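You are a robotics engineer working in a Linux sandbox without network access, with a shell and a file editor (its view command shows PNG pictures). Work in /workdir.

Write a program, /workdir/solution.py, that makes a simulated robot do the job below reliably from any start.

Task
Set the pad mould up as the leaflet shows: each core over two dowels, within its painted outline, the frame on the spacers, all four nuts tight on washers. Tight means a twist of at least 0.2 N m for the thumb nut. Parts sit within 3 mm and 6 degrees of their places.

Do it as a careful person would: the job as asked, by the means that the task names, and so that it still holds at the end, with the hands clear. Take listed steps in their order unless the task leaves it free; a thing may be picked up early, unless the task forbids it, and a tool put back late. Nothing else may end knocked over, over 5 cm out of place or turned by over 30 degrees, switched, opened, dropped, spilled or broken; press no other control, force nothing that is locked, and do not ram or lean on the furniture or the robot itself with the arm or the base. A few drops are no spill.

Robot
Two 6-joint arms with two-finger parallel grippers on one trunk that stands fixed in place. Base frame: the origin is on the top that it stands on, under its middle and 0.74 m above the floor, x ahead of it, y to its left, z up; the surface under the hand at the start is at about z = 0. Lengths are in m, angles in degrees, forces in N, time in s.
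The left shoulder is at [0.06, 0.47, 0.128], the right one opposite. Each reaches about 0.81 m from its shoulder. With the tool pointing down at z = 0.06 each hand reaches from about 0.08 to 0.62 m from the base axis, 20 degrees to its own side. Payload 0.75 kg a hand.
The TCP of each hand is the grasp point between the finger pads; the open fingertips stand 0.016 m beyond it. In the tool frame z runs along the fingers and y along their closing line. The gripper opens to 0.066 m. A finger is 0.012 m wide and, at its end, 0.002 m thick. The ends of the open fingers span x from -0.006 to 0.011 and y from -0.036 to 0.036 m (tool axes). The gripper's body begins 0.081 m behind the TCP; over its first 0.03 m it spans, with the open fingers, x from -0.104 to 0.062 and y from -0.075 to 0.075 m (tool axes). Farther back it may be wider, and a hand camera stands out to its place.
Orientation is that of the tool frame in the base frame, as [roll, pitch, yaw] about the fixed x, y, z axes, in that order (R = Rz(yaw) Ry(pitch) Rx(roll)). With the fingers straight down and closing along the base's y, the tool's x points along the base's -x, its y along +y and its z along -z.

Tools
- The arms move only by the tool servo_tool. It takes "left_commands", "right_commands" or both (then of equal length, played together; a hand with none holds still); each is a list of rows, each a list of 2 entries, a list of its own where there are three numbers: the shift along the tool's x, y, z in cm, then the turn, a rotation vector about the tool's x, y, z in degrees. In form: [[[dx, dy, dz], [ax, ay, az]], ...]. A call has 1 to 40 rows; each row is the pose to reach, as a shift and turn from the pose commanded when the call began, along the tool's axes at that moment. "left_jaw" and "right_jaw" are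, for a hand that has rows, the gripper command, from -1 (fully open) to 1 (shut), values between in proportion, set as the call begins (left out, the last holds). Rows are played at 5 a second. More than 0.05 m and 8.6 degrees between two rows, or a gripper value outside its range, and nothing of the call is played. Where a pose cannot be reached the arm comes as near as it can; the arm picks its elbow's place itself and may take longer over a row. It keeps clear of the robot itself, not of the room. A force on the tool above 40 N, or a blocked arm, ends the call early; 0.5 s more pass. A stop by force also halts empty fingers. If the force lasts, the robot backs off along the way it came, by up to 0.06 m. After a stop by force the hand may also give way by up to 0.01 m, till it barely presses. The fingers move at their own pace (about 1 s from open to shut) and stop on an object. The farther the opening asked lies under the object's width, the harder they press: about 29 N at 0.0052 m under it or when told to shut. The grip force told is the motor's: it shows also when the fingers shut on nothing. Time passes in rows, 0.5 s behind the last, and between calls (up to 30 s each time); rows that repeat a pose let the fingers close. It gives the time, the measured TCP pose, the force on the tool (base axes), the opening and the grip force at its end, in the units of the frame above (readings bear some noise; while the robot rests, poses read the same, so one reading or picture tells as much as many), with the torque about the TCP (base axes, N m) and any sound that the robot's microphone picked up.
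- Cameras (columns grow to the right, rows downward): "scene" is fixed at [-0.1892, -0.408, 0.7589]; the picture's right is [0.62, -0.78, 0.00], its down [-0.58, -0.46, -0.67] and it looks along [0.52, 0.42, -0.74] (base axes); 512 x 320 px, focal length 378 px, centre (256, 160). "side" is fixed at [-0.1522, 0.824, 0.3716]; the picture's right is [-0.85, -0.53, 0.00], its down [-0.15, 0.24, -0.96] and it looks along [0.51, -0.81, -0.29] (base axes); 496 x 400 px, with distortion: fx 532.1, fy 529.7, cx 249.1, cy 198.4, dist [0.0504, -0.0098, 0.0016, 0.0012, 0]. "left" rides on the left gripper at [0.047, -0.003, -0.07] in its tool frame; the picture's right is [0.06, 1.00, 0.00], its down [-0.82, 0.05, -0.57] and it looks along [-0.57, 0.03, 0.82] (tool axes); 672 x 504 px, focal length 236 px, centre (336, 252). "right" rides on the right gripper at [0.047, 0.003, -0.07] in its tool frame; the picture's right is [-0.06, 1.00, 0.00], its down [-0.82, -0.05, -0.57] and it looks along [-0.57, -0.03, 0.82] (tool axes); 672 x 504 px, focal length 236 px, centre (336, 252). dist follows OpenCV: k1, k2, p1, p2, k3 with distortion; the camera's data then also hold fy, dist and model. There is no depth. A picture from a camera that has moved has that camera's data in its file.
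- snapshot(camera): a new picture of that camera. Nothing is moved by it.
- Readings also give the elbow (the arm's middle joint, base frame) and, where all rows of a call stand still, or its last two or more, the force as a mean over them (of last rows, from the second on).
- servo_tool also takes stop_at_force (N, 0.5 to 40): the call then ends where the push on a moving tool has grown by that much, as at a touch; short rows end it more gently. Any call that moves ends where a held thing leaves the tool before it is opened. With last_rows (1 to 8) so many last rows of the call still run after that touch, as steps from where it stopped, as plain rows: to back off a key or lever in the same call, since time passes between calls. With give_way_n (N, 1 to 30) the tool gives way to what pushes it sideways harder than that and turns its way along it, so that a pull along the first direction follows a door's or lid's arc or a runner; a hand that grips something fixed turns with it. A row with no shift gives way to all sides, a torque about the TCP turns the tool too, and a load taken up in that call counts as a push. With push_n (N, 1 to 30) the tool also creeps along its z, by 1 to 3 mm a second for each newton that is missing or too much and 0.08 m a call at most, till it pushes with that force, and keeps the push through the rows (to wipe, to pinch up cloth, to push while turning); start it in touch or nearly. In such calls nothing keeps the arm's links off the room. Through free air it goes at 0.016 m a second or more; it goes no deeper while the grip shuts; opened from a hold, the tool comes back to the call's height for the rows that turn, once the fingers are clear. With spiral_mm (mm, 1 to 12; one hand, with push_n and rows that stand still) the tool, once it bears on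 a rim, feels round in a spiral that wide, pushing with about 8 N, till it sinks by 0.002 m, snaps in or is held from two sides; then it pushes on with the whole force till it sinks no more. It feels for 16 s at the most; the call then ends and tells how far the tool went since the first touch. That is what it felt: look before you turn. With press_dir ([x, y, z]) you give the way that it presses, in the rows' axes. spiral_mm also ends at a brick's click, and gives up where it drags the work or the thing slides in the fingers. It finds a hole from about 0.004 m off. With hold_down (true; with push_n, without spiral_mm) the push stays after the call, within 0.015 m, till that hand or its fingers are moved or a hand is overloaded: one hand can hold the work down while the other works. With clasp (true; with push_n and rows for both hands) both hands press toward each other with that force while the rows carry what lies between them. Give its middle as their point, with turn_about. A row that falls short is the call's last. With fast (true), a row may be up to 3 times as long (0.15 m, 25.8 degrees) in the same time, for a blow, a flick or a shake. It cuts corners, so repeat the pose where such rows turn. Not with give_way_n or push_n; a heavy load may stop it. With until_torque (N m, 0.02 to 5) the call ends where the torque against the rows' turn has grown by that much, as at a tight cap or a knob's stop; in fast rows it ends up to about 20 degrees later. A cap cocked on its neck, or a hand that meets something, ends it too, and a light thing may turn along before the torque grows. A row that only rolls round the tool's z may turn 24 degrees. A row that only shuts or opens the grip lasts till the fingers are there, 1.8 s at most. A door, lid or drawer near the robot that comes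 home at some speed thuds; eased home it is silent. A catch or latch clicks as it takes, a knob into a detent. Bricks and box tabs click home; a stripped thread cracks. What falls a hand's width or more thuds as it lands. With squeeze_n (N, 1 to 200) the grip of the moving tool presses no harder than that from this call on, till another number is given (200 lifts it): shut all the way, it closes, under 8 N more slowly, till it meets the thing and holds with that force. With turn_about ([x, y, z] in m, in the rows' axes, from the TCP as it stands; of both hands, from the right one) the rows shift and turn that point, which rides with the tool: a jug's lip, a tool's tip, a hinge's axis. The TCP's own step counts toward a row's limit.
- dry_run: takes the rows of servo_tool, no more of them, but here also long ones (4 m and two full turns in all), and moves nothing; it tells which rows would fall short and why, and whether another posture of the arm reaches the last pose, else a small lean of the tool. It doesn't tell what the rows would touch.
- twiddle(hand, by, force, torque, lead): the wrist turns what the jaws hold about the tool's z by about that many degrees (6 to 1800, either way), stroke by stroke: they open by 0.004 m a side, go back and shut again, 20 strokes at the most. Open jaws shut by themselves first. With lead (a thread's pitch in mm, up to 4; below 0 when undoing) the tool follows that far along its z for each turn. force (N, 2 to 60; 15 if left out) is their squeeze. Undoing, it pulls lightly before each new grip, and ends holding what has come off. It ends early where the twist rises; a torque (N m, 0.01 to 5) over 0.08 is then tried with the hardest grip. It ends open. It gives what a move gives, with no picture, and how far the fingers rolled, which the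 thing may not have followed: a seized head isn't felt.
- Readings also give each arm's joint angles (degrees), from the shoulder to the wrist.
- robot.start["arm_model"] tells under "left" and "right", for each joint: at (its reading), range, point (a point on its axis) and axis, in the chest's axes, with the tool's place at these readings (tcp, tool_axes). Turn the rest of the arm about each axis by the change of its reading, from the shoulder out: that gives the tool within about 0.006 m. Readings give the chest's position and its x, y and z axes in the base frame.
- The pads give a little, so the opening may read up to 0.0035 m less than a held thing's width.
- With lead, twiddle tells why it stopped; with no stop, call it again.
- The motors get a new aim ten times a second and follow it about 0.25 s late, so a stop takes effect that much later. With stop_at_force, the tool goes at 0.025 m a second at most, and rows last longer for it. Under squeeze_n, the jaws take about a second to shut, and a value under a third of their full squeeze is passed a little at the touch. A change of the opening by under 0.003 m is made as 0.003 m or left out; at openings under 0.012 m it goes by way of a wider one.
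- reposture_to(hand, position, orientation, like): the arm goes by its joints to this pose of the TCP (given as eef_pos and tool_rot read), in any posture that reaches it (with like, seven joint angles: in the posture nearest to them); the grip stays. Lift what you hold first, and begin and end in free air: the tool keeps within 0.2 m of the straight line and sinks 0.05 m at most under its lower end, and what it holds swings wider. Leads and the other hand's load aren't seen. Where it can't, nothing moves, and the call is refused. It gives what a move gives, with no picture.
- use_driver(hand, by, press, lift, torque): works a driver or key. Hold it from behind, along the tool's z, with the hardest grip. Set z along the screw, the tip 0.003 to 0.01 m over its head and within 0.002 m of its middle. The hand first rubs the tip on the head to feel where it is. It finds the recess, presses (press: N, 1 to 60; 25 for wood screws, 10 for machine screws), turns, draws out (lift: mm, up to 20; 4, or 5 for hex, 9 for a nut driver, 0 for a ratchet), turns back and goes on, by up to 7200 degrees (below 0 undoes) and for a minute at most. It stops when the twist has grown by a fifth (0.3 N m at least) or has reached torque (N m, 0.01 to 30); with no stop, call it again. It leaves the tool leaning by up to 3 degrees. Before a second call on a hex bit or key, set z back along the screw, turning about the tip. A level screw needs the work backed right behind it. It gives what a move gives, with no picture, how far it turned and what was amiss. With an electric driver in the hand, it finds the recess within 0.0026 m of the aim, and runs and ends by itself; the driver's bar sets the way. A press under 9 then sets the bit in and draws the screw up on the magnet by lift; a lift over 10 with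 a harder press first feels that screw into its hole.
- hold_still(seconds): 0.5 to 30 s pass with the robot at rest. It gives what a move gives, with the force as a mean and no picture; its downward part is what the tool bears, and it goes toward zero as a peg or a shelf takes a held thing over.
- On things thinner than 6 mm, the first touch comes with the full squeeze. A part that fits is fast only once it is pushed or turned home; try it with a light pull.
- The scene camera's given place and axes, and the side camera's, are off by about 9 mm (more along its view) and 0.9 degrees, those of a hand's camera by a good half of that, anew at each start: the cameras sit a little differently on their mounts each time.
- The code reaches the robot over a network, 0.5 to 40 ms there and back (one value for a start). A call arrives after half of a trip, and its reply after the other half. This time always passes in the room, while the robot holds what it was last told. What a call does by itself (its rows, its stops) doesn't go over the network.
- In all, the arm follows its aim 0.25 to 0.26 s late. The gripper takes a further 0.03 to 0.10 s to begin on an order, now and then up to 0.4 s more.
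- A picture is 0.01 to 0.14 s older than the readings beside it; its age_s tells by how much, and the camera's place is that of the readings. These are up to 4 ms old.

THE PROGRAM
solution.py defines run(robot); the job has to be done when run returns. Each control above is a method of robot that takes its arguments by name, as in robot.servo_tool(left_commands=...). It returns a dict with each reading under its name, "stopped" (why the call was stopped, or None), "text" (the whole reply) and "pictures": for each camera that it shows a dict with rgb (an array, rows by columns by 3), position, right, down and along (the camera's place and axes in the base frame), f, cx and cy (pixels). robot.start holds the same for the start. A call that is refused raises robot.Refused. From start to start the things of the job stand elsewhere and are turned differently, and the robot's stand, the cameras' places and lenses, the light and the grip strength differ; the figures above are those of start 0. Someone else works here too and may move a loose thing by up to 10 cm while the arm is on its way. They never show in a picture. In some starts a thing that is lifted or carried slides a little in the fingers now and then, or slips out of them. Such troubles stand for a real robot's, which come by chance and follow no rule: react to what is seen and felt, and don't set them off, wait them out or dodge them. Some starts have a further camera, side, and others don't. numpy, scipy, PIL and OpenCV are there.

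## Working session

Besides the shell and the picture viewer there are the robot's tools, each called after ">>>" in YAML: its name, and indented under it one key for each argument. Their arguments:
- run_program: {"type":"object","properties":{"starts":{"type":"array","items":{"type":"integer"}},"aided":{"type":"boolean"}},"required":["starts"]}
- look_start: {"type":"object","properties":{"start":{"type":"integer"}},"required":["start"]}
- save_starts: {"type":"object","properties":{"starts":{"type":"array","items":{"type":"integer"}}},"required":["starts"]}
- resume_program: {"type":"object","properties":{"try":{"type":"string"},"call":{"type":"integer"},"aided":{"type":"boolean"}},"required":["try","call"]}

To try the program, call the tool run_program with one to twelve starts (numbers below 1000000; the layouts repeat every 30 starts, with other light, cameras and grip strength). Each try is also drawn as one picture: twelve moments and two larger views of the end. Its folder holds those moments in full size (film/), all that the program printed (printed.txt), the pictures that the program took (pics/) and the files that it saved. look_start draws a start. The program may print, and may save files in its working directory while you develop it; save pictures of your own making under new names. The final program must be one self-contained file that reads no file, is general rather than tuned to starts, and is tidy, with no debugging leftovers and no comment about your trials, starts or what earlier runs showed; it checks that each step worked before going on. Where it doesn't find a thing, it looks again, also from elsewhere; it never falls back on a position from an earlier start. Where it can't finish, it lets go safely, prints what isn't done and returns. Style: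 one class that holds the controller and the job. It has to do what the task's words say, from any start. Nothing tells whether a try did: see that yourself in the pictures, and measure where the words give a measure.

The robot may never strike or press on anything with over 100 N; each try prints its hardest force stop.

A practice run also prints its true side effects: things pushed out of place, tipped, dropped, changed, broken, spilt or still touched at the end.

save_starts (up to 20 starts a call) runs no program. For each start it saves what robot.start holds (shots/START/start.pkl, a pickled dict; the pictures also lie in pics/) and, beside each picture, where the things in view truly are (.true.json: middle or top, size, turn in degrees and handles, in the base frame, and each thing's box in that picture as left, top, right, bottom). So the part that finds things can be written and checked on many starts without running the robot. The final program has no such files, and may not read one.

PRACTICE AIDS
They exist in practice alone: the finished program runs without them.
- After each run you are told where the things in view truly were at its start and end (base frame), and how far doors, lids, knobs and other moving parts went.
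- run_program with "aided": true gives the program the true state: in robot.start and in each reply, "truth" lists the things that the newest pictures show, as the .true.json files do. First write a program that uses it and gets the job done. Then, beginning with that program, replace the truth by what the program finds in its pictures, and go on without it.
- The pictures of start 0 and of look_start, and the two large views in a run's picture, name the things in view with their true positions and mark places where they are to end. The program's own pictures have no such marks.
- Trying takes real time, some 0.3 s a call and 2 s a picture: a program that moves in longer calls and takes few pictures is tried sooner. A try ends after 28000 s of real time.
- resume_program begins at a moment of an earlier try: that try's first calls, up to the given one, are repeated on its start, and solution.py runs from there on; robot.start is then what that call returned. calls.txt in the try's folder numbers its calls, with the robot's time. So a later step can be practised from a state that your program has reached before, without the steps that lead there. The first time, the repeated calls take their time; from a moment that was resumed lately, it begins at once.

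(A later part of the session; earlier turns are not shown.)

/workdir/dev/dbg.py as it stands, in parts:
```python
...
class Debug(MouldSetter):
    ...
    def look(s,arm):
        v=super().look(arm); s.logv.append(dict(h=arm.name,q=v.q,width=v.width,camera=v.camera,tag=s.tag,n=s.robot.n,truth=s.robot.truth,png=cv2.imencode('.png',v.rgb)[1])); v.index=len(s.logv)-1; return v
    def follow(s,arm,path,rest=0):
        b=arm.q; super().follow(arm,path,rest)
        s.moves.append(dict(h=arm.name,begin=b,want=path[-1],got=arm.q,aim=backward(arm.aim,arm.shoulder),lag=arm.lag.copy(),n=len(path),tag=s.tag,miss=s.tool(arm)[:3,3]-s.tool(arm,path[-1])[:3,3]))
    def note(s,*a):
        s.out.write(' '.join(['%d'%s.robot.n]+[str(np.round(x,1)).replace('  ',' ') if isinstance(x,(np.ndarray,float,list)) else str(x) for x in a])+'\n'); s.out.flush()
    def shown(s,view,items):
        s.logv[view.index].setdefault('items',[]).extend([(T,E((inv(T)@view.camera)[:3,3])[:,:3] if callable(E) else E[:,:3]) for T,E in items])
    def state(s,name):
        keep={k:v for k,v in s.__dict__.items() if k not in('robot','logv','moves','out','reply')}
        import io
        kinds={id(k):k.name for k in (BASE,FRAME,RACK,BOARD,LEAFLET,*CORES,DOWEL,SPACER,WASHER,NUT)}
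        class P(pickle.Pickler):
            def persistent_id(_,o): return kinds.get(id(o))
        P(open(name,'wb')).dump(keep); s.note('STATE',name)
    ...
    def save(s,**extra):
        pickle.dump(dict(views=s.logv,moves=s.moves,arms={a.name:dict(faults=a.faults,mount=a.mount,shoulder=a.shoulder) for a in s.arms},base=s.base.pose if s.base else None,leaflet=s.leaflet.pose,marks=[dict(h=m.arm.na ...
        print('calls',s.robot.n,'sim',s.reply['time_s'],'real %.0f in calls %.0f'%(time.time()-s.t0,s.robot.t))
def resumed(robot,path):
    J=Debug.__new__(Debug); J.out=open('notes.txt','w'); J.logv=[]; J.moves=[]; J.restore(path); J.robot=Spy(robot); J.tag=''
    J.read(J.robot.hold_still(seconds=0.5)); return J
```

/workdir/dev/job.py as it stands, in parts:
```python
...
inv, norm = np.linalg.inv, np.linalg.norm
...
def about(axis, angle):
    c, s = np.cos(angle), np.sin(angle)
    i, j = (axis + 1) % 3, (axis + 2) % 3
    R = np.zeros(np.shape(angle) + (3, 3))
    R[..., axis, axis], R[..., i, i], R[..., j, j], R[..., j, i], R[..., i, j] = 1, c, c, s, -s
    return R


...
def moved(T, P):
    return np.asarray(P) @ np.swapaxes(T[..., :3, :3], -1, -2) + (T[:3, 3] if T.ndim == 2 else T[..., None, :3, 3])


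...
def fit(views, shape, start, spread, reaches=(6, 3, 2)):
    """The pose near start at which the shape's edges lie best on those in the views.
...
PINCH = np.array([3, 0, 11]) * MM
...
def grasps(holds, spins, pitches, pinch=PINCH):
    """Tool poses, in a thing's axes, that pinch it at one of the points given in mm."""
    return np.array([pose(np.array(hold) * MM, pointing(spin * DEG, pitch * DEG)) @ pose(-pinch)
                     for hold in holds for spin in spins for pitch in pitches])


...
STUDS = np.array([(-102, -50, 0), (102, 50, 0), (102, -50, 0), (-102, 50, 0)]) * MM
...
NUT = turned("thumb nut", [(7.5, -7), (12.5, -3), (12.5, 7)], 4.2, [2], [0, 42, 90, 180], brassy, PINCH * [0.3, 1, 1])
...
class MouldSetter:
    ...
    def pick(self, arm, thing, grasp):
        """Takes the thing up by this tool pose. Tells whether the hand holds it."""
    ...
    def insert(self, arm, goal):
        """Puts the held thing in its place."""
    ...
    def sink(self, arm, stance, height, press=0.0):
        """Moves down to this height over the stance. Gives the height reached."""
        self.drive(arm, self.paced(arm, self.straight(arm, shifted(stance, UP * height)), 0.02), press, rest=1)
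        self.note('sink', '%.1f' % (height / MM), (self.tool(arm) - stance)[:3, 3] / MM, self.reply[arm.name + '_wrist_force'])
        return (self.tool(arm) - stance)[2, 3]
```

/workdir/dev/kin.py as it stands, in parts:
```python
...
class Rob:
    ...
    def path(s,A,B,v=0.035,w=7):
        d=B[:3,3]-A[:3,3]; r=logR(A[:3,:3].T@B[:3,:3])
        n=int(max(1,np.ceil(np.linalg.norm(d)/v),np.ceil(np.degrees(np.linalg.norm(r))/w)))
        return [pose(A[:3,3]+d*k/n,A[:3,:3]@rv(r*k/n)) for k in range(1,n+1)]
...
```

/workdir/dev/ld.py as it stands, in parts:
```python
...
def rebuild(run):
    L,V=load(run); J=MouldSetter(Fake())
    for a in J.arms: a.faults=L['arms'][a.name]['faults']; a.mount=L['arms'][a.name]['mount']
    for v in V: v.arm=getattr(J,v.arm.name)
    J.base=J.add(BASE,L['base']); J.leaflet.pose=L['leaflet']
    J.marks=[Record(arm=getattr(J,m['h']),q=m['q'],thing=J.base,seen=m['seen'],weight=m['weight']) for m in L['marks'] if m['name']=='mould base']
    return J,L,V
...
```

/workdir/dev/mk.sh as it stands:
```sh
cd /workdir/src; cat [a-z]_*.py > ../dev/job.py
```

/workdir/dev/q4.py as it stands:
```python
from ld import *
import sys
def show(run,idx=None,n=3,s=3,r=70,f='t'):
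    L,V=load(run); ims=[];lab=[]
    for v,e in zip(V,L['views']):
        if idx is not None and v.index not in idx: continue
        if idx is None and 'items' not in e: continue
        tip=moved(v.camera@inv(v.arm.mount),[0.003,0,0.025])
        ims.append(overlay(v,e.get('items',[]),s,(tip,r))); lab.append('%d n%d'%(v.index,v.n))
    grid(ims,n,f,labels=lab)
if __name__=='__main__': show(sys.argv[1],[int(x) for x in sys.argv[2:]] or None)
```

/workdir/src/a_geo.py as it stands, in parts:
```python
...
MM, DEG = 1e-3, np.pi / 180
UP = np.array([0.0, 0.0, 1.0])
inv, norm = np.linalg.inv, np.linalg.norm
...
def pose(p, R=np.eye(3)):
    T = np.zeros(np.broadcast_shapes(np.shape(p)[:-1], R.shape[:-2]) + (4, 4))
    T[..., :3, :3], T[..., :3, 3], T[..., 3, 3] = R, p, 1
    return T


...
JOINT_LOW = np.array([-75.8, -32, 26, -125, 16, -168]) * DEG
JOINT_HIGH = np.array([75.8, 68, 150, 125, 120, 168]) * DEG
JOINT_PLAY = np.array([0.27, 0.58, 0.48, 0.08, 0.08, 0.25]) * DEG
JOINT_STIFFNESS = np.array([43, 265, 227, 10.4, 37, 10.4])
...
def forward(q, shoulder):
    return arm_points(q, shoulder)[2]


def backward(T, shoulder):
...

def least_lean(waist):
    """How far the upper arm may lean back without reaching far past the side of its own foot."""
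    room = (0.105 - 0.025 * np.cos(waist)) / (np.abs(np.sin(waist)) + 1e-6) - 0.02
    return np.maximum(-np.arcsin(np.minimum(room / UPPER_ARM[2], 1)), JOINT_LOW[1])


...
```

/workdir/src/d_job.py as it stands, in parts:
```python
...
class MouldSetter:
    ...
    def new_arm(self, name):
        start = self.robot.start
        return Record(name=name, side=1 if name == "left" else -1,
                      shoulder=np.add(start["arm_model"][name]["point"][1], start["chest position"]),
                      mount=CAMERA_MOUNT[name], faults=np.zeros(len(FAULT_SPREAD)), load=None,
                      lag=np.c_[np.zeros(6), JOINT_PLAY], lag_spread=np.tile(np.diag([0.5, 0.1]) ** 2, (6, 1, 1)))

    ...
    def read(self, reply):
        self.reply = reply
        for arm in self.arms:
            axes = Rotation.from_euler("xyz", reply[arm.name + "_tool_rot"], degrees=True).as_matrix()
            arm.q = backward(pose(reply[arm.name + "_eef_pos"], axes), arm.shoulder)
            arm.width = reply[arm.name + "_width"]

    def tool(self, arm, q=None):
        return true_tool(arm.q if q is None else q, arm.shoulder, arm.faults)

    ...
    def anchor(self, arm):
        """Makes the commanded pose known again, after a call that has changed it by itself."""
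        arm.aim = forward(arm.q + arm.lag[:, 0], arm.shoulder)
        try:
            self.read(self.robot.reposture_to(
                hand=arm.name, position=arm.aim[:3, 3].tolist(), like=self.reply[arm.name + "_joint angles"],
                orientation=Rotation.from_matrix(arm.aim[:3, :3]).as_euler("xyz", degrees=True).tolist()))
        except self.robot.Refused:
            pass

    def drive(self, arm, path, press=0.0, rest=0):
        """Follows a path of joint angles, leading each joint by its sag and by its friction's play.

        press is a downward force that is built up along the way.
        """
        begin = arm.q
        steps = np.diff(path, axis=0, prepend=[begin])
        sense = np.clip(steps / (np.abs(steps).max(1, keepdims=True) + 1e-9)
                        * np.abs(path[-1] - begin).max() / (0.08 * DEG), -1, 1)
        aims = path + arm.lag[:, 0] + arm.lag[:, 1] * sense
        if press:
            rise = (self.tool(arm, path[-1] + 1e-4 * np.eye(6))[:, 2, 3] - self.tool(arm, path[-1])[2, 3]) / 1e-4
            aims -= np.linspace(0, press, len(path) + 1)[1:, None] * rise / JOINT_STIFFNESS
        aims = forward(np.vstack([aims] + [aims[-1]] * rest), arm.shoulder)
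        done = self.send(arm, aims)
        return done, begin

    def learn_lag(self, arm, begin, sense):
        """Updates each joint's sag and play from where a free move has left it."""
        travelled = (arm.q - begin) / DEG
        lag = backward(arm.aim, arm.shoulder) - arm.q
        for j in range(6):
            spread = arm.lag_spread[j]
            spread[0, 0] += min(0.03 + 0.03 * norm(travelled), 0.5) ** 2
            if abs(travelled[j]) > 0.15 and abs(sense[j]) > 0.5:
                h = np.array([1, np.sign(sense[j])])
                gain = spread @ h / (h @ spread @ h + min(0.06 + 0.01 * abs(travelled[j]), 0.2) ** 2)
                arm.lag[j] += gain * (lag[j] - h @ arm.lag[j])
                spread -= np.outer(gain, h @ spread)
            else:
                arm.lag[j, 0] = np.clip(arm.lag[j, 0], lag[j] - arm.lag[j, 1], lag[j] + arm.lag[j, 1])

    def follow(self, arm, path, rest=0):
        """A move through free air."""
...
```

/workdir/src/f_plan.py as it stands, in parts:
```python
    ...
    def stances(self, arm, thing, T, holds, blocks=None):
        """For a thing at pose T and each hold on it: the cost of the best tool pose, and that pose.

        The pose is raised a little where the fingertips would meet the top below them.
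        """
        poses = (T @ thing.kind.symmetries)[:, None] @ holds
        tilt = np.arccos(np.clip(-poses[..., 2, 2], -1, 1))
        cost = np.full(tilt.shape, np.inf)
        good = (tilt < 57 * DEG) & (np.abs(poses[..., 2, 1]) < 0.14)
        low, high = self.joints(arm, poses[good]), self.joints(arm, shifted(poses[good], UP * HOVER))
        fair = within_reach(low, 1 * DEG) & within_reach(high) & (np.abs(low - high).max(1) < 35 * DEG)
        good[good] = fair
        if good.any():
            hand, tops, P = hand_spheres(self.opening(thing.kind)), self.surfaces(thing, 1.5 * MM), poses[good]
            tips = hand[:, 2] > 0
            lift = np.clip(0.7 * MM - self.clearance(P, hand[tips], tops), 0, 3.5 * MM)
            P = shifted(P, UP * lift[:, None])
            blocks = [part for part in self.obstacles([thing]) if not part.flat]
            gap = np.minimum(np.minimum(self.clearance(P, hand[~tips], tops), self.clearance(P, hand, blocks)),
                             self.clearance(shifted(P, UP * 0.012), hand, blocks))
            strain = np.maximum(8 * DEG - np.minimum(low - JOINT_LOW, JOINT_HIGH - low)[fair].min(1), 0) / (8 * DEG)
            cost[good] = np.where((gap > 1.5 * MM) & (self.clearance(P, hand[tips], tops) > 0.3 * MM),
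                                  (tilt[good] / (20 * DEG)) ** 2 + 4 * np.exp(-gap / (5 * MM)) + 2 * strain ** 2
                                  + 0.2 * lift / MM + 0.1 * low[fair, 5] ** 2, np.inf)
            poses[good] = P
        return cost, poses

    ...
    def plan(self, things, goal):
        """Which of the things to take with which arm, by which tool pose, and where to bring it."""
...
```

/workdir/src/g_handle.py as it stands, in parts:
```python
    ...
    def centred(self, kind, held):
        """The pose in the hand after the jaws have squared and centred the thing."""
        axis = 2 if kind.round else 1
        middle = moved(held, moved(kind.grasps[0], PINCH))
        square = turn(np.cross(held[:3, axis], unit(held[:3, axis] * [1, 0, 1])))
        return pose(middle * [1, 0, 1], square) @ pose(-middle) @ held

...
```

```bash
cd /workdir; python3 - <<'E'
import re
p='src/a_geo.py'; s=open(p).read()
s=s.replace("JOINT_PLAY = np.array([0.27, 0.58, 0.48, 0.08, 0.08, 0.25]) * DEG","JOINT_PLAY = np.array([0.25, 0.68, 0.4, 0.09, 0.09, 0.3]) * DEG")
s=s.replace('''def least_lean(waist):''','''def lag_terms(q, sense):
    """What each joint's lag is made of: a fixed part, its friction's play, and what its weight adds."""
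    lever = 0.306 * np.sin(q[..., 1] + 0.2) + 0.21 * np.sin(q[..., 1] + q[..., 2]) + 0.04 * np.sin(q[..., 1] + q[..., 2] + q[..., 4])
    load = (lever[..., None] - 0.4) * [0, 1, 0, 0, 0, 0]
    return np.stack([np.ones_like(q), sense * (1 + 1.67 * load), load], -1)


def least_lean(waist):''')
open(p,'w').write(s)
p='src/d_job.py'; s=open(p).read()
s=s.replace("lag=np.c_[np.zeros(6), JOINT_PLAY], lag_spread=np.tile(np.diag([0.5, 0.1]) ** 2, (6, 1, 1)))",
 "lag=np.c_[np.zeros(6), JOINT_PLAY, np.full(6, -2.7 * DEG)],\n                      lag_spread=np.tile(np.diag([0.5, 0.1, 0.5]) ** 2, (6, 1, 1)))")
s=s.replace("arm.aim = forward(arm.q + arm.lag[:, 0], arm.shoulder)","arm.aim = forward(arm.q + (arm.lag * lag_terms(arm.q, 0)).sum(-1), arm.shoulder)")
s=s.replace("aims = path + arm.lag[:, 0] + arm.lag[:, 1] * sense","aims = path + (arm.lag * lag_terms(path, sense)).sum(-1)")
a=s.index("        travelled = (arm.q - begin) / DEG"); b=s.index("    def follow(")
s=s[:a]+'''        travelled = (arm.q - begin) / DEG
        lag, terms = backward(arm.aim, arm.shoulder) - arm.q, lag_terms(arm.q, sense)
        for j, (h, spread) in enumerate(zip(terms, arm.lag_spread)):
            spread += np.diag([min(0.03 + 0.015 * norm(travelled), 0.5), 0.01, 0]) ** 2
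            if abs(travelled[j]) > 0.15 and sense[j]:
                noise = min(0.1 + 0.01 * abs(travelled[j]), 0.25) * max(50 * DEG / arm.q[2], 1) ** 2
                gain = spread @ h / (h @ spread @ h + noise ** 2)
                arm.lag[j] += gain * np.clip(lag[j] - h @ arm.lag[j], -1.5 * DEG, 1.5 * DEG)
                spread -= np.outer(gain, h @ spread)
            else:
                slack, play = lag[j] - h[::2] @ arm.lag[j, ::2], abs(arm.lag[j, 1] * lag_terms(arm.q, 1)[j, 1])
                arm.lag[j, 0] += slack - np.clip(slack, -play, play)

'''+s[b:]
open(p,'w').write(s)
p='src/f_plan.py'; s=open(p).read()
s=s.replace("strain = np.maximum(8 * DEG - np.minimum(low - JOINT_LOW, JOINT_HIGH - low)[fair].min(1), 0) / (8 * DEG)",
"room = np.minimum(np.minimum(low, high) - JOINT_LOW, JOINT_HIGH - low)[fair] / (np.array([8, 8, 18, 8, 12, 8]) * DEG)\n            strain = np.maximum(1 - room.min(1), 0)")
open(p,'w').write(s)
p='dev/dbg.py'; s=open(p).read()
s=s.replace("    J.read(J.robot.hold_still","    for a in J.arms:\n        if a.lag.shape[1]==2: a.lag=np.c_[a.lag[:,0],JOINT_PLAY,np.full(6,-2.7*DEG)]; a.lag_spread=np.tile(np.diag([0.5, 0.05, 0.5]) ** 2, (6, 1, 1))\n    J.read(J.robot.hold_still")
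open(p,'w').write(s)
E
sh dev/mk.sh
cat > solution.py <<'E'
import sys; sys.path.insert(0,'/workdir/dev')
from dbg import *
def run(robot):
    J=resumed(robot,'/workdir/runs/013_start1/s0.pkl')
    J.things=[t for t in J.things if getattr(t,'score',1)>.3]
    try:
        goal=Record(pose=J.base.pose@pose(STUDS[2]+UP*0.042),depth=.001)
        arm,th,g,rest=J.plan([x for x in J.things if x.kind is NUT and not x.placed],goal)
        J.note('PICK',arm.name,th.pose[:3,3]*1000,rest is None, np.arccos(-g[2,2])/DEG)
        if not J.pick(arm,th,g): J.note('failed'); return
        stance,spare=J.insert(arm,goal)
        J.note('tilt',np.arccos(-stance[2,2])/DEG,arm.held[:3,3]/MM,arm.held[:3,2])
        for h in (-1,-4): z=J.sink(arm,stance,h*MM)
        J.look(arm); J.state('s1.pkl')
        for k in range(3):
            r=J.robot.twiddle(hand=arm.name,by=360,force=15,torque=0.3,lead=1.25); J.read(r)
            J.note(r['text'] if k==0 else r['text'][:400]); J.note((J.tool(arm)-stance)[:3,3]/MM); J.look(arm)
    finally: J.save()
E
```

```text
(no output)
```

>>> resume_program:
  try: "013_start1"
  call: 104

```text
start 1: the program ran to its end; ended at 218 s after 30 calls; force stops 0; side effects: none; picture: runs/015_start1/film.png
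truly, at the start (base frame, m): mould base middle [0.343, 0.107, 0.029], turned -97.0 degrees; left pad core middle [0.269, 0.327, 0.026], turned -180.0 degrees; right pad core middle [0.229, 0.494, 0.026], turned -100.0 degrees; clamp frame middle [0.484, 0.443, 0.032], turned -15.0 degrees; dowel pin middle [0.206, -0.11, 0.005], turned -69.0 degrees; spacer sleeve middle [0.361, -0.053, 0.008], turned -179.0 degrees; thick washer middle [0.323, -0.099, 0.018], turned 90.0 degrees; dowel pin middle [0.258, -0.107, 0.022], turned 61.0 degrees; spacer sleeve middle [0.483, -0.2, 0.014], turned -65.0 degrees; thick washer middle [0.323, -0.153, 0.018], turned 90.0 degrees; dowel pin middle [0.445, -0.182, 0.022], turned -166.0 degrees; spacer sleeve middle [0.481, -0.138, 0.014], turned -100.0 degrees; thick washer middle [0.323, -0.207, 0.018], turned 90.0 degrees; dowel pin middle [0.425, -0.248, 0.022], turned 162.0 degrees; spacer sleeve middle [0.44, -0.221, 0.014], turned -7.0 degrees; thick washer middle [0.323, -0.261, 0.018], turned 90.0 degrees
truly, at the end (base frame, m): mould base middle [0.343, 0.107, 0.029], turned -97.0 degrees; left pad core middle [0.269, 0.327, 0.026], turned -180.0 degrees; right pad core middle [0.229, 0.494, 0.026], turned -100.0 degrees; clamp frame middle [0.484, 0.443, 0.032], turned -15.0 degrees; dowel pin middle [0.206, -0.11, 0.005], turned -69.0 degrees; spacer sleeve middle [0.361, -0.053, 0.008], turned -179.0 degrees; thick washer middle [0.323, -0.099, 0.018], turned 90.0 degrees; dowel pin middle [0.258, -0.107, 0.022], turned 61.0 degrees; spacer sleeve middle [0.483, -0.2, 0.014], turned -65.0 degrees; thick washer middle [0.323, -0.153, 0.018], turned 90.0 degrees; spacer sleeve middle [0.481, -0.138, 0.014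], turned -100.0 degrees; thick washer middle [0.323, -0.207, 0.018], turned 90.0 degrees; dowel pin middle [0.425, -0.248, 0.022], turned 162.0 degrees; spacer sleeve middle [0.44, -0.221, 0.014], turned -7.0 degrees; thick washer middle [0.323, -0.261, 0.018], turned 90.0 degrees; thumb nut middle [0.495, -0.297, 0.009], turned -30.0 degrees
25 twiddle STOPPED the grip shut on nothing
27 twiddle STOPPED the jaws are shut, and hold nothing
29 twiddle STOPPED the jaws are shut, and hold nothing
calls 30 sim 218.5 real 25 in calls 24
```

```bash
cd /workdir; cat runs/015_start1/notes.txt; cd dev; python3 q4.py 015_start1 1 2 3 4 5 7
```

```text
1 PICK right [ 257.1 -171.7  15. ] True 0.0
3 relocate thumb nut 0.45 [-0.5 -0.2 0. ]
8 at grasp [0.1 0.1 0.8]
9 width 24.2
11 in hand 0.28 [ 0.6 -0.3 -0.  0.  0.8 0. ] w 24.2
13 mould 184 0.83 [ 0.2 -0.2 -0.3]
13 in hand 0.23 [ 0.6 -0.1 0. -0. -0.7 0. ] w 24.2
20 over [-0.5 -0.2 0.1]
21 tilt 0.2 [ 1.  1.3 13.6] [-0. -0. -1.]
22 sink -1.0 [-0.2 0.8 1.9] [-1.7 -2.1 4.5]
23 sink -4.0 [-0.1 1.  1.8] [ 3.2 7.2 11.1]
24 STATE s1.pkl
25 time_s: 214.4
left_eef_pos: [0.3611, 0.4083, 0.1635]
left_tool_rot: [-179.5, -1.3, 179.9]
left_wrist_force: [0.0, 0.0, -1.0]
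left_mean force: [0.01, 0.11, -0.04]
left_ft_torque: [0.01, -0.04, 0.0]
left_width: 0.066
left_finger_force: 0.0
left_joint angles: [11.1, -7.5, 0.0, 111.0, 0.8, 77.7, 10.8]
left_elbow: [0.0789, 0.4661, 0.433]
right_eef_pos: [0.277, 0.008, 0.079]
right_tool_rot: [-177.8, -0.7, 73.1]
right_wrist_force: [-1.0, -0.2, 0.2]
right_mean force: [1.55, 3.43, 1.35]
right_ft_torque: [0.07, -0.07, -0.01]
right_width: 0.0
right_finger_force: 0.0
right_joint angles: [64.7, 37.0, 0.0, 63.2, 2.3, 79.4, 171.1]
right_elbow: [0.1579, -0.2638, 0.3321]
chest position: [-0.0001, 0.0001, 0.128]
chest axes: [[1.0, 0.0, 0.0], [0.0, 1.0, 0.0], [0.0, 0.0, 1.0]]
fingers rolled: 270.0
strokes: 2
stopped: the grip shut on nothing
25 [-2.3 -3.8 -0.3]
27 time_s: 216.4
left_eef_pos: [0.3611, 0.4083, 0.1635]
left_tool_rot: [-179.5, -1.3, 179.9]
left_wrist_force: [0.7, -0.2, -0.4]
left_mean force: [0.01, -0.03, -0.28]
left_ft_torque: [0.0, 0.03, -0.04]
left_width: 0.066
left_finger_force: 0.0
left_joint angles: [11.1, -7.5, 0.0, 111.0, 0.8, 77.7, 10.8]
left_elbow: [0.0789, 0.4661, 0.433]
right_eef_pos: [0.277, 0.0079, 0.0789]
right_tool_rot: [-177.8,
27 [-2.3 -3.9 -0.4]
29 time_s: 218.5
left_eef_pos: [0.3611, 0.4083, 0.1635]
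left_tool_rot: [-179.5, -1.3, 179.9]
left_wrist_force: [0.9, 0.4, -0.5]
left_mean force: [0.04, 0.05, 0.09]
left_ft_torque: [-0.04, -0.01, -0.01]
left_width: 0.066
left_finger_force: 0.1
left_joint angles: [11.1, -7.5, 0.0, 111.0, 0.8, 77.7, 10.8]
left_elbow: [0.0789, 0.4661, 0.433]
right_eef_pos: [0.277, 0.0079, 0.0789]
right_tool_rot: [-177.8,
29 [-2.3 -3.9 -0.4]
```

View /workdir/v/t.png

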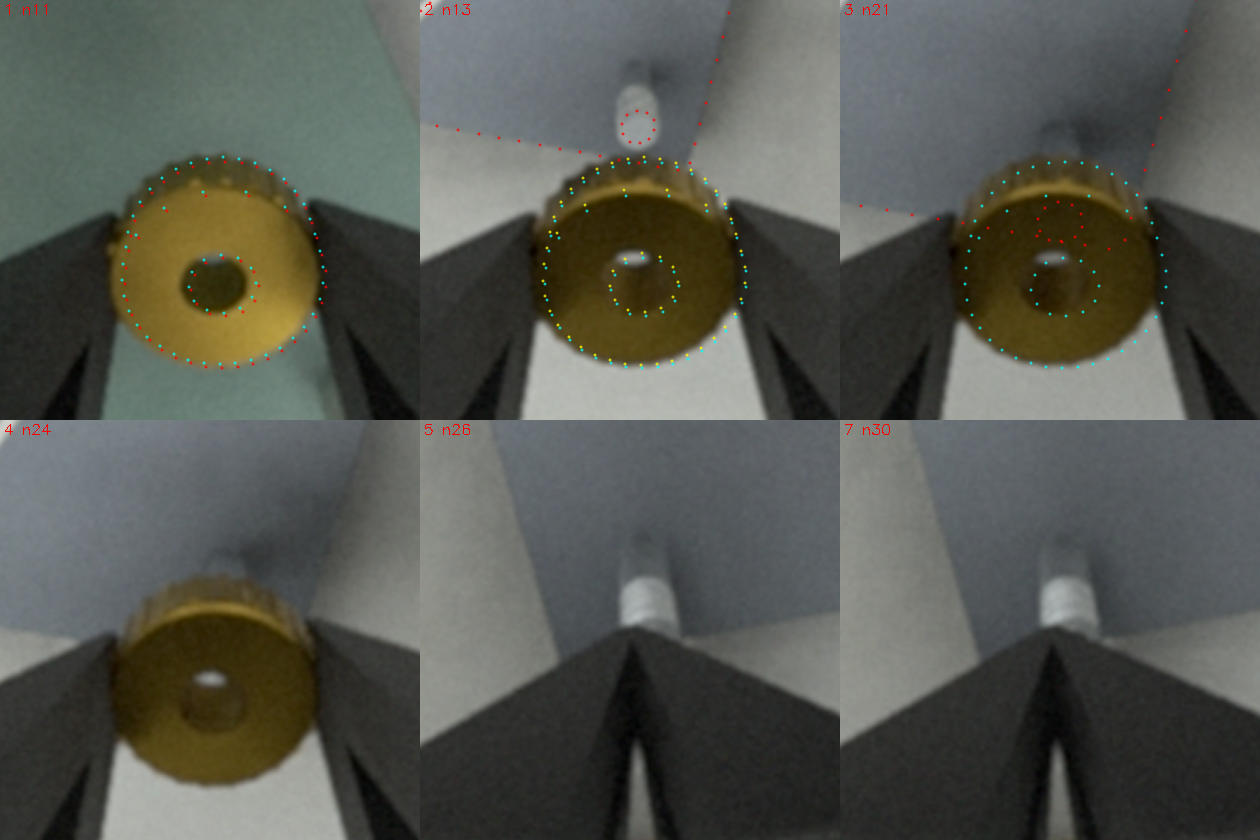

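```bash
cd /workdir; python3 - <<'E'
p='src/g_handle.py'; s=open(p).read()
s=s.replace("middle = moved(held, moved(kind.grasps[0], PINCH))","middle = held[:3, 3] if kind.round else moved(held, moved(kind.grasps[0], PINCH))")
open(p,'w').write(s)
E
sh dev/mk.sh
cat > solution.py <<'E'
import sys; sys.path.insert(0,'/workdir/dev')
from dbg import *
def run(robot):
    J=resumed(robot,'/workdir/runs/013_start1/s0.pkl')
    J.things=[t for t in J.things if getattr(t,'score',1)>.3]
    def tr():
        J.look(arm)
        for t in J.robot.truth:
            if t['name']=='thumb nut' and t['centre'][2]>.02: J.note('   truth',t['centre'],t['yaw'],t['tilt'],t['foot_top_z'])
    try:
        goal=Record(pose=J.base.pose@pose(STUDS[2]+UP*0.042),depth=.001)
        arm,th,g,rest=J.plan([x for x in J.things if x.kind is NUT and not x.placed],goal)
        if not J.pick(arm,th,g): J.note('failed'); return
        stance,spare=J.insert(arm,goal)
        J.note('tilt',np.arccos(-stance[2,2])/DEG,arm.held[:3,3]/MM,arm.held[:3,2],arm.q/DEG); tr(); J.state('s1.pkl')
        for h in (-1,-3): z=J.sink(arm,stance,h*MM); tr()
        J.state('s2.pkl')
        c=(stance@arm.held)[:3,3]
        for a in (-30,30,60,90,120):
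            T=pose(c,about(2,-a*DEG))@pose(-c)@stance
            J.sink(arm,T,-3*MM); J.note('  ',a,J.reply['right_ft_torque'],arm.q[5]/DEG); tr()
    finally: J.save()
E
```

```text
(no output)
```

>>> resume_program:
  try: "013_start1"
  call: 104
  aided: true

```text
start 1: the program ran to its end; ended at 240 s after 41 calls; force stops 0; side effects: mould nut2 is still touched; picture: runs/016_start1/film.png
truly, at the start (base frame, m): mould base middle [0.343, 0.107, 0.029], turned -97.0 degrees; left pad core middle [0.269, 0.327, 0.026], turned -180.0 degrees; right pad core middle [0.229, 0.494, 0.026], turned -100.0 degrees; clamp frame middle [0.484, 0.443, 0.032], turned -15.0 degrees; dowel pin middle [0.206, -0.11, 0.005], turned -69.0 degrees; spacer sleeve middle [0.361, -0.053, 0.008], turned -179.0 degrees; thick washer middle [0.323, -0.099, 0.018], turned 90.0 degrees; dowel pin middle [0.258, -0.107, 0.022], turned 61.0 degrees; spacer sleeve middle [0.483, -0.2, 0.014], turned -65.0 degrees; thick washer middle [0.323, -0.153, 0.018], turned 90.0 degrees; dowel pin middle [0.445, -0.182, 0.022], turned -166.0 degrees; spacer sleeve middle [0.481, -0.138, 0.014], turned -100.0 degrees; thick washer middle [0.323, -0.207, 0.018], turned 90.0 degrees; dowel pin middle [0.425, -0.248, 0.022], turned 162.0 degrees; spacer sleeve middle [0.44, -0.221, 0.014], turned -7.0 degrees; thick washer middle [0.323, -0.261, 0.018], turned 90.0 degrees
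truly, at the end (base frame, m): mould base middle [0.342, 0.106, 0.029], turned -97.0 degrees; left pad core middle [0.269, 0.327, 0.026], turned -180.0 degrees; right pad core middle [0.229, 0.494, 0.026], turned -100.0 degrees; clamp frame middle [0.484, 0.443, 0.032], turned -15.0 degrees; dowel pin middle [0.206, -0.11, 0.005], turned -69.0 degrees; spacer sleeve middle [0.361, -0.053, 0.008], turned -179.0 degrees; thick washer middle [0.323, -0.099, 0.018], turned 90.0 degrees; dowel pin middle [0.258, -0.107, 0.022], turned 61.0 degrees; spacer sleeve middle [0.483, -0.2, 0.014], turned -65.0 degrees; thick washer middle [0.323, -0.153, 0.018], turned 90.0 degrees; spacer sleeve middle [0.481, -0.138, 0.014], turned -100.0 degrees; thick washer middle [0.323, -0.207, 0.018], turned 90.0 degrees; dowel pin middle [0.425, -0.248, 0.022], turned 162.0 degrees; spacer sleeve middle [0.44, -0.221, 0.014], turned -7.0 degrees; thick washer middle [0.323, -0.261, 0.018], turned 90.0 degrees; thumb nut middle [0.495, -0.297, 0.009], turned -30.0 degrees
calls 41 sim 239.8 real 34 in calls 33
```

```bash
cd /workdir; cat runs/016_start1/notes.txt
```

```text
3 relocate thumb nut 0.45 [-0.5 -0.3 0. ]
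11 at grasp [ 0.5 -0.5 0.3]
12 width 24.2
14 in hand 0.71 [ 1.1 -0.1 -1.3 -0.  0.8 0. ] w 24.2
16 mould 187 0.85 [ 0.1 -0.1 -0.1]
16 in hand 0.47 [ 0.6 0. -0.7 0.  1. -0. ] w 24.2
24 over [-0.7 -1. -3.5]
25 tilt 0.2 [ 0.6 0. 13.1] [-0. -0. -1.] [ 64.5  37.9  61.6  2.3  80.4 -122. ]
26 STATE s1.pkl
27 sink -1.0 [-0.3 0. -0. ] [0.2 1.8 4.6]
29 sink -3.0 [-0.3 -0.1 -4.2] [1.2 3.4 2.3]
30 STATE s2.pkl
31 sink -3.0 [ 0.6 0.1 -4.9] [-5.5 -8.2 -2.9]
31    -30 [ 0.1 -0.2 -0.5] -151.4
34 sink -3.0 [-0. -1.2 -4. ] [-0.4 -2.6 -5.2]
34    30 [ 0.2 -0.1 0.1] -92.1
36 sink -3.0 [-0. -0.8 -4.5] [ -6.6 -13.  -2.3]
36    60 [ 0.1 -0.1 0.1] -62.1
38 sink -3.0 [-0.5 -0.7 -3.1] [ 0.1 -0.7 -4.3]
38    90 [ 0.1 -0.1 0.2] -32.2
40 sink -3.0 [-0.9 -0.7 -4.8] [-2.5 -5.9 1.3]
40    120 [ 0.1 -0.1 0.2] -2.3
```

```bash
cd /workdir/dev; python3 - <<'E'
from ld import *
L,V=load('016_start1')
for v in V[3:7]: print(v.n,[(t['name'],t['centre']) for t in v.truth])
E
python3 q4.py 016_start1 1 2 3 5 6 9; sed -n 128,137p ../runs/016_start1/calls.txt
```

```text
25 [('mould base', [0.343, 0.107, 0.029]), ('left pad core', [0.269, 0.327, 0.026]), ('right pad core', [0.229, 0.494, 0.026]), ('clamp frame', [0.484, 0.443, 0.032]), ('dowel pin', [0.206, -0.11, 0.005]), ('spacer sleeve', [0.361, -0.053, 0.008]), ('thick washer', [0.323, -0.099, 0.018]), ('dowel pin', [0.258, -0.107, 0.022]), ('spacer sleeve', [0.483, -0.2, 0.014]), ('thick washer', [0.323, -0.153, 0.018]), ('spacer sleeve', [0.481, -0.138, 0.014]), ('thick washer', [0.323, -0.207, 0.018]), ('dowel pin', [0.425, -0.248, 0.022]), ('spacer sleeve', [0.44, -0.221, 0.014]), ('thick washer', [0.323, -0.261, 0.018]), ('thumb nut', [0.495, -0.297, 0.009])]
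26 [('mould base', [0.343, 0.107, 0.029]), ('left pad core', [0.269, 0.327, 0.026]), ('right pad core', [0.229, 0.494, 0.026]), ('clamp frame', [0.484, 0.443, 0.032]), ('dowel pin', [0.206, -0.11, 0.005]), ('spacer sleeve', [0.361, -0.053, 0.008]), ('thick washer', [0.323, -0.099, 0.018]), ('dowel pin', [0.258, -0.107, 0.022]), ('spacer sleeve', [0.483, -0.2, 0.014]), ('thick washer', [0.323, -0.153, 0.018]), ('spacer sleeve', [0.481, -0.138, 0.014]), ('thick washer', [0.323, -0.207, 0.018]), ('dowel pin', [0.425, -0.248, 0.022]), ('spacer sleeve', [0.44, -0.221, 0.014]), ('thick washer', [0.323, -0.261, 0.018]), ('thumb nut', [0.495, -0.297, 0.009])]
28 [('mould base', [0.343, 0.107, 0.029]), ('left pad core', [0.269, 0.327, 0.026]), ('right pad core', [0.229, 0.494, 0.026]), ('clamp frame', [0.484, 0.443, 0.032]), ('dowel pin', [0.206, -0.11, 0.005]), ('spacer sleeve', [0.361, -0.053, 0.008]), ('thick washer', [0.323, -0.099, 0.018]), ('dowel pin', [0.258, -0.107, 0.022]), ('spacer sleeve', [0.483, -0.2, 0.014]), ('thick washer', [0.323, -0.153, 0.018]), ('spacer sleeve', [0.481, -0.138, 0.014]), ('thick washer', [0.323, -0.207, 0.018]), ('dowel pin', [0.425, -0.248, 0.022]), ('spacer sleeve', [0.44, -0.221, 0.014]), ('thick washer', [0.323, -0.261, 0.018]), ('thumb nut', [0.495, -0.297, 0.009])]
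30 [('mould base', [0.343, 0.107, 0.029]), ('left pad core', [0.269, 0.327, 0.026]), ('right pad core', [0.229, 0.494, 0.026]), ('clamp frame', [0.484, 0.443, 0.032]), ('dowel pin', [0.206, -0.11, 0.005]), ('spacer sleeve', [0.361, -0.053, 0.008]), ('thick washer', [0.323, -0.099, 0.018]), ('dowel pin', [0.258, -0.107, 0.022]), ('spacer sleeve', [0.483, -0.2, 0.014]), ('thick washer', [0.323, -0.153, 0.018]), ('spacer sleeve', [0.481, -0.138, 0.014]), ('thick washer', [0.323, -0.207, 0.018]), ('dowel pin', [0.425, -0.248, 0.022]), ('spacer sleeve', [0.44, -0.221, 0.014]), ('thick washer', [0.323, -0.261, 0.018]), ('thumb nut', [0.495, -0.297, 0.009])]
128 190.9 s servo_tool
129 190.9 s snapshot
130 191.0 s snapshot
131 191.9 s servo_tool
132 191.9 s snapshot
133 193.1 s servo_tool
134 193.1 s snapshot
135 201.0 s servo_tool
136 201.0 s snapshot
137 209.6 s servo_tool
```

View /workdir/v/t.png

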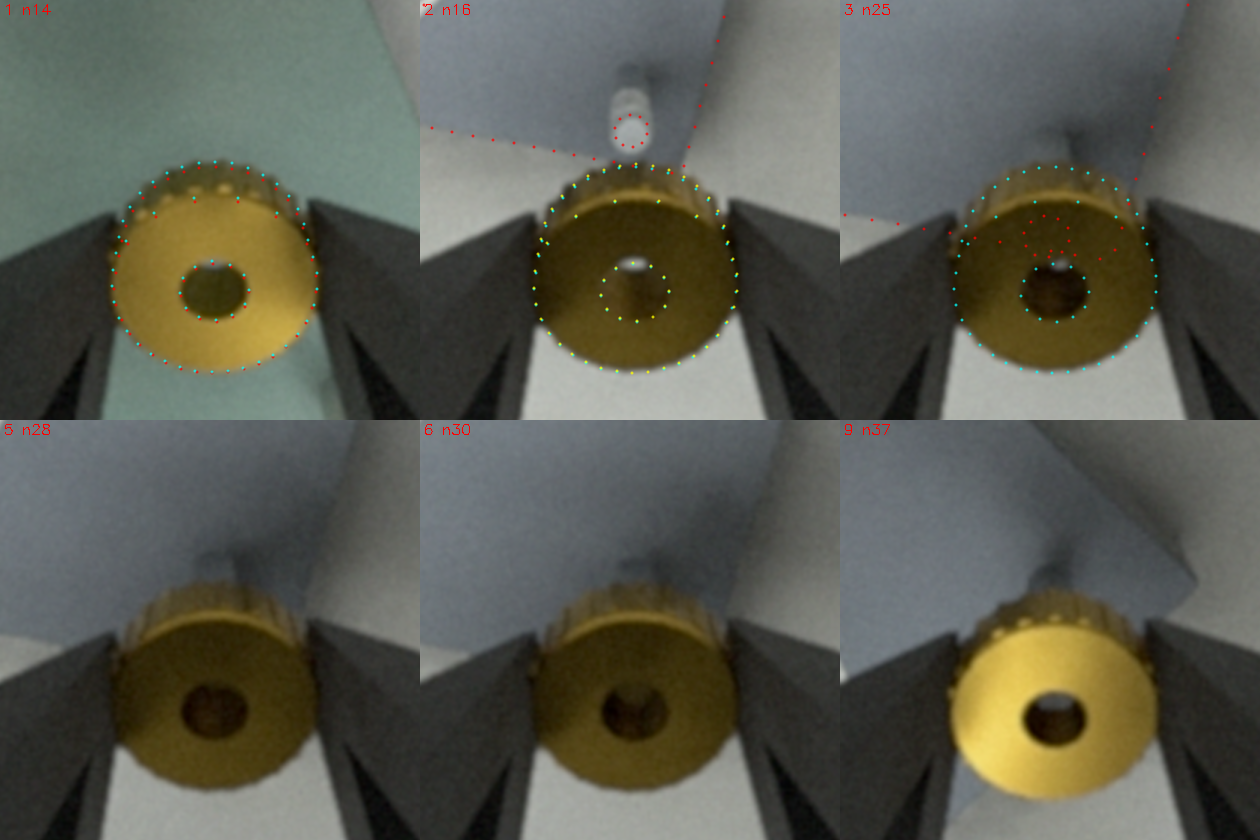

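```bash
cd /workdir; cat > solution.py <<'E'
import sys; sys.path.insert(0,'/workdir/dev')
from dbg import *
def run(robot):
    J=resumed(robot,'/workdir/runs/016_start1/s2.pkl'); arm=J.right
    try:
        T0=J.tool(arm)
        for k in range(4):
            r=J.robot.twiddle(hand=arm.name,by=360,force=15,torque=0.3,lead=1.25); J.read(r)
            J.note(r['time_s'],r['text'].split('chest axes')[1].split('\n')[1:]); J.note((J.tool(arm)-T0)[:3,3]/MM,arm.q/DEG,arm.width/MM); v=J.look(arm)
            T=J.tool(arm,v.q)@arm.held
            f=fit([v],NUT.edges,T,[3*MM,3*MM,4*MM,.1,.1,0],(10,6,4,2)); J.shown(v,[(f.pose,NUT.edges)]); J.note('nut',moved(inv(J.base.pose),f.pose[:3,3])/MM,f.pose[:3,2]/DEG,'%.2f'%f.score)
    finally: J.save()
E
```

```text
(no output)
```

>>> resume_program:
  try: "016_start1"
  call: 134

```text
start 1: the program crashed; ended at 269 s after 2 calls; force stops 0; side effects: none; picture: runs/017_start1/film.png
truly, at the start (base frame, m): mould base middle [0.343, 0.107, 0.029], turned -97.0 degrees; left pad core middle [0.269, 0.327, 0.026], turned -180.0 degrees; right pad core middle [0.229, 0.494, 0.026], turned -100.0 degrees; clamp frame middle [0.484, 0.443, 0.032], turned -15.0 degrees; dowel pin middle [0.206, -0.11, 0.005], turned -69.0 degrees; spacer sleeve middle [0.361, -0.053, 0.008], turned -179.0 degrees; thick washer middle [0.323, -0.099, 0.018], turned 90.0 degrees; dowel pin middle [0.258, -0.107, 0.022], turned 61.0 degrees; spacer sleeve middle [0.483, -0.2, 0.014], turned -65.0 degrees; thick washer middle [0.323, -0.153, 0.018], turned 90.0 degrees; dowel pin middle [0.445, -0.182, 0.022], turned -166.0 degrees; spacer sleeve middle [0.481, -0.138, 0.014], turned -100.0 degrees; thick washer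 middle [0.323, -0.207, 0.018], turned 90.0 degrees; dowel pin middle [0.425, -0.248, 0.022], turned 162.0 degrees; spacer sleeve middle [0.44, -0.221, 0.014], turned -7.0 degrees; thick washer middle [0.323, -0.261, 0.018], turned 90.0 degrees
truly, at the end (base frame, m): mould base middle [0.342, 0.107, 0.029], turned -97.0 degrees; left pad core middle [0.269, 0.327, 0.026], turned -180.0 degrees; right pad core middle [0.229, 0.494, 0.026], turned -100.0 degrees; clamp frame middle [0.484, 0.443, 0.032], turned -15.0 degrees; dowel pin middle [0.206, -0.11, 0.005], turned -69.0 degrees; spacer sleeve middle [0.361, -0.053, 0.008], turned -179.0 degrees; thick washer middle [0.323, -0.099, 0.018], turned 90.0 degrees; dowel pin middle [0.258, -0.107, 0.022], turned 61.0 degrees; spacer sleeve middle [0.483, -0.2, 0.014], turned -65.0 degrees; thick washer middle [0.323, -0.153, 0.018], turned 90.0 degrees; dowel pin middle [0.445, -0.182, 0.022], turned -166.0 degrees; spacer sleeve middle [0.481, -0.138, 0.014], turned -100.0 degrees; thick washer middle [0.323, -0.207, 0.018], turned 90.0 degrees; dowel pin middle [0.425, -0.248, 0.022], turned 162.0 degrees; spacer sleeve middle [0.44, -0.221, 0.014], turned -7.0 degrees; thick washer middle [0.323, -0.261, 0.018], turned 90.0 degrees
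calls 2 sim 268.7 real 20 in calls 20
Traceback (most recent call last):
  File "solution.py", line 9, in run
    J.note(r['time_s'],r['text'].split('chest axes')[1].split('\n')[1:]); J.note((J.tool(arm)-T0)[:3,3]/MM,arm.q/DEG,arm.width/MM); v=J.look(arm)
    ~~~~~~^^^^^^^^^^^^^^^^^^^^^^^^^^^^^^^^^^^^^^^^^^^^^^^^^^^^^^^^^^^^^^
  File "/workdir/dev/dbg.py", line 26, in note
    s.out.write(' '.join(['%d'%s.robot.n]+[str(np.round(x,1)).replace('  ',' ') if isinstance(x,(np.ndarray,float,list)) else str(x) for x in a])+'\n'); s.out.flush()
                                               ~~~~~~~~^^^^^
numpy._core._exceptions._UFuncNoLoopError: ufunc 'multiply' did not contain a loop with signature matching types (dtype('<U21'), dtype('float64')) -> None
```

```bash
cd /workdir; cat runs/017_start1/notes.txt; cd dev; python3 -c "
from q4 import *
show('017_start1',None,4,2,70)"
```

```text
Traceback (most recent call last):
  File "<string>", line 3, in <module>
    show('017_start1',None,4,2,70)
    ~~~~^^^^^^^^^^^^^^^^^^^^^^^^^^
  File "/workdir/dev/q4.py", line 10, in show
    grid(ims,n,f,labels=lab)
    ~~~~^^^^^^^^^^^^^^^^^^^^
  File "/workdir/dev/vw.py", line 7, in grid
    H=max(i.shape[0] for i in ims);W=max(i.shape[1] for i in ims)
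ValueError: max() iterable argument is empty
```

View /workdir/v/t.png

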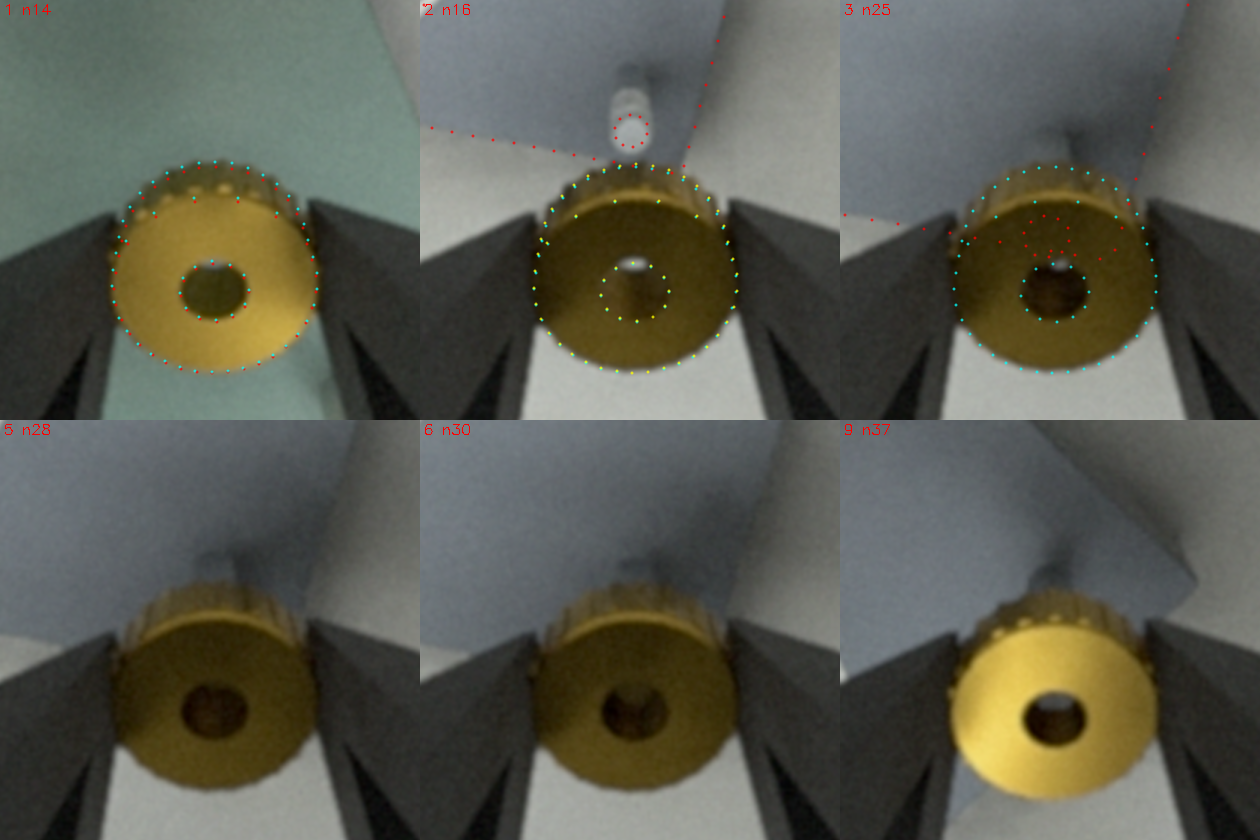

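```bash
cd /workdir; sed -i 's/isinstance(x,(np.ndarray,float,list))/isinstance(x,(np.ndarray,float))/' dev/dbg.py
```

```text
(no output)
```

>>> resume_program:
  try: "016_start1"
  call: 134

```text
start 1: the program ran to its end; ended at 392 s after 9 calls; force stops 0; side effects: mould nut2 is still touched; picture: runs/018_start1/film.png
truly, at the start (base frame, m): mould base middle [0.343, 0.107, 0.029], turned -97.0 degrees; left pad core middle [0.269, 0.327, 0.026], turned -180.0 degrees; right pad core middle [0.229, 0.494, 0.026], turned -100.0 degrees; clamp frame middle [0.484, 0.443, 0.032], turned -15.0 degrees; dowel pin middle [0.206, -0.11, 0.005], turned -69.0 degrees; spacer sleeve middle [0.361, -0.053, 0.008], turned -179.0 degrees; thick washer middle [0.323, -0.099, 0.018], turned 90.0 degrees; dowel pin middle [0.258, -0.107, 0.022], turned 61.0 degrees; spacer sleeve middle [0.483, -0.2, 0.014], turned -65.0 degrees; thick washer middle [0.323, -0.153, 0.018], turned 90.0 degrees; dowel pin middle [0.445, -0.182, 0.022], turned -166.0 degrees; spacer sleeve middle [0.481, -0.138, 0.014], turned -100.0 degrees; thick washer middle [0.323, -0.207, 0.018], turned 90.0 degrees; dowel pin middle [0.425, -0.248, 0.022], turned 162.0 degrees; spacer sleeve middle [0.44, -0.221, 0.014], turned -7.0 degrees; thick washer middle [0.323, -0.261, 0.018], turned 90.0 degrees
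truly, at the end (base frame, m): mould base middle [0.342, 0.107, 0.029], turned -97.0 degrees; left pad core middle [0.269, 0.327, 0.026], turned -180.0 degrees; right pad core middle [0.229, 0.494, 0.026], turned -100.0 degrees; clamp frame middle [0.484, 0.443, 0.032], turned -15.0 degrees; dowel pin middle [0.206, -0.11, 0.005], turned -69.0 degrees; spacer sleeve middle [0.361, -0.053, 0.008], turned -179.0 degrees; thick washer middle [0.323, -0.099, 0.018], turned 90.0 degrees; dowel pin middle [0.258, -0.107, 0.022], turned 61.0 degrees; spacer sleeve middle [0.483, -0.2, 0.014], turned -65.0 degrees; thick washer middle [0.323, -0.153, 0.018], turned 90.0 degrees; spacer sleeve middle [0.481, -0.138, 0.014], turned -100.0 degrees; dowel pin middle [0.425, -0.248, 0.022], turned 162.0 degrees; spacer sleeve middle [0.44, -0.221, 0.014], turned -7.0 degrees; thumb nut middle [0.495, -0.297, 0.009], turned -30.0 degrees; thumb nut middle [0.071, -0.235, 0.007], turned 115.0 degrees; thumb nut middle [0.281, 0.011, 0.056], turned -35.0 degrees
4 twiddle STOPPED the arm has no room for the strokes
8 twiddle STOPPED the arm has no room for the strokes
calls 9 sim 392.1 real 55 in calls 55
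```

```bash
cd /workdir; cat runs/018_start1/notes.txt; cd dev; python3 -c "
from q4 import *
show('018_start1',None,4,2,70)"
```

```text
2 268.7 ['fingers rolled: 270.0', 'strokes: 6']
2 [ 1.8  1.7 -12.7] [ 64.2 39.6 61.9  3.  78.6 175.3] 66.0
3 nut [101.1 -50.2 26.8] [ 2.9 3.5 57.1] 0.12
4 292.9 ['fingers rolled: 3.0', 'strokes: 3', 'stopped: the arm has no room for the strokes']
4 [ 1.2  1.1 -12.7] [ 63.8 39.7 61.9  4.2 79. 174.9] 22.6
5 nut [101.4 -50.7 24.2] [ 0.9 -4.6 57.1] 0.15
6 366.6 ['fingers rolled: 3.0', 'strokes: 3']
6 [ -7.9  7. -33.8] [ 64.8 41.1 63.4  4.7 75.9 175.4] 65.3
7 nut [ 97.1 -60.2  2.1] [ 2.4 -1.6 57.2] 0.07
8 392.1 ['fingers rolled: 3.0', 'strokes: 3', 'stopped: the arm has no room for the strokes']
8 [ -0.2  1.1 -33.4] [ 63.5 41.2 63.2  5.4 76.8 175. ] 17.9
9 nut [101.7 -52.5  5.2] [ 4.4 0.3 57.1] 0.12
```

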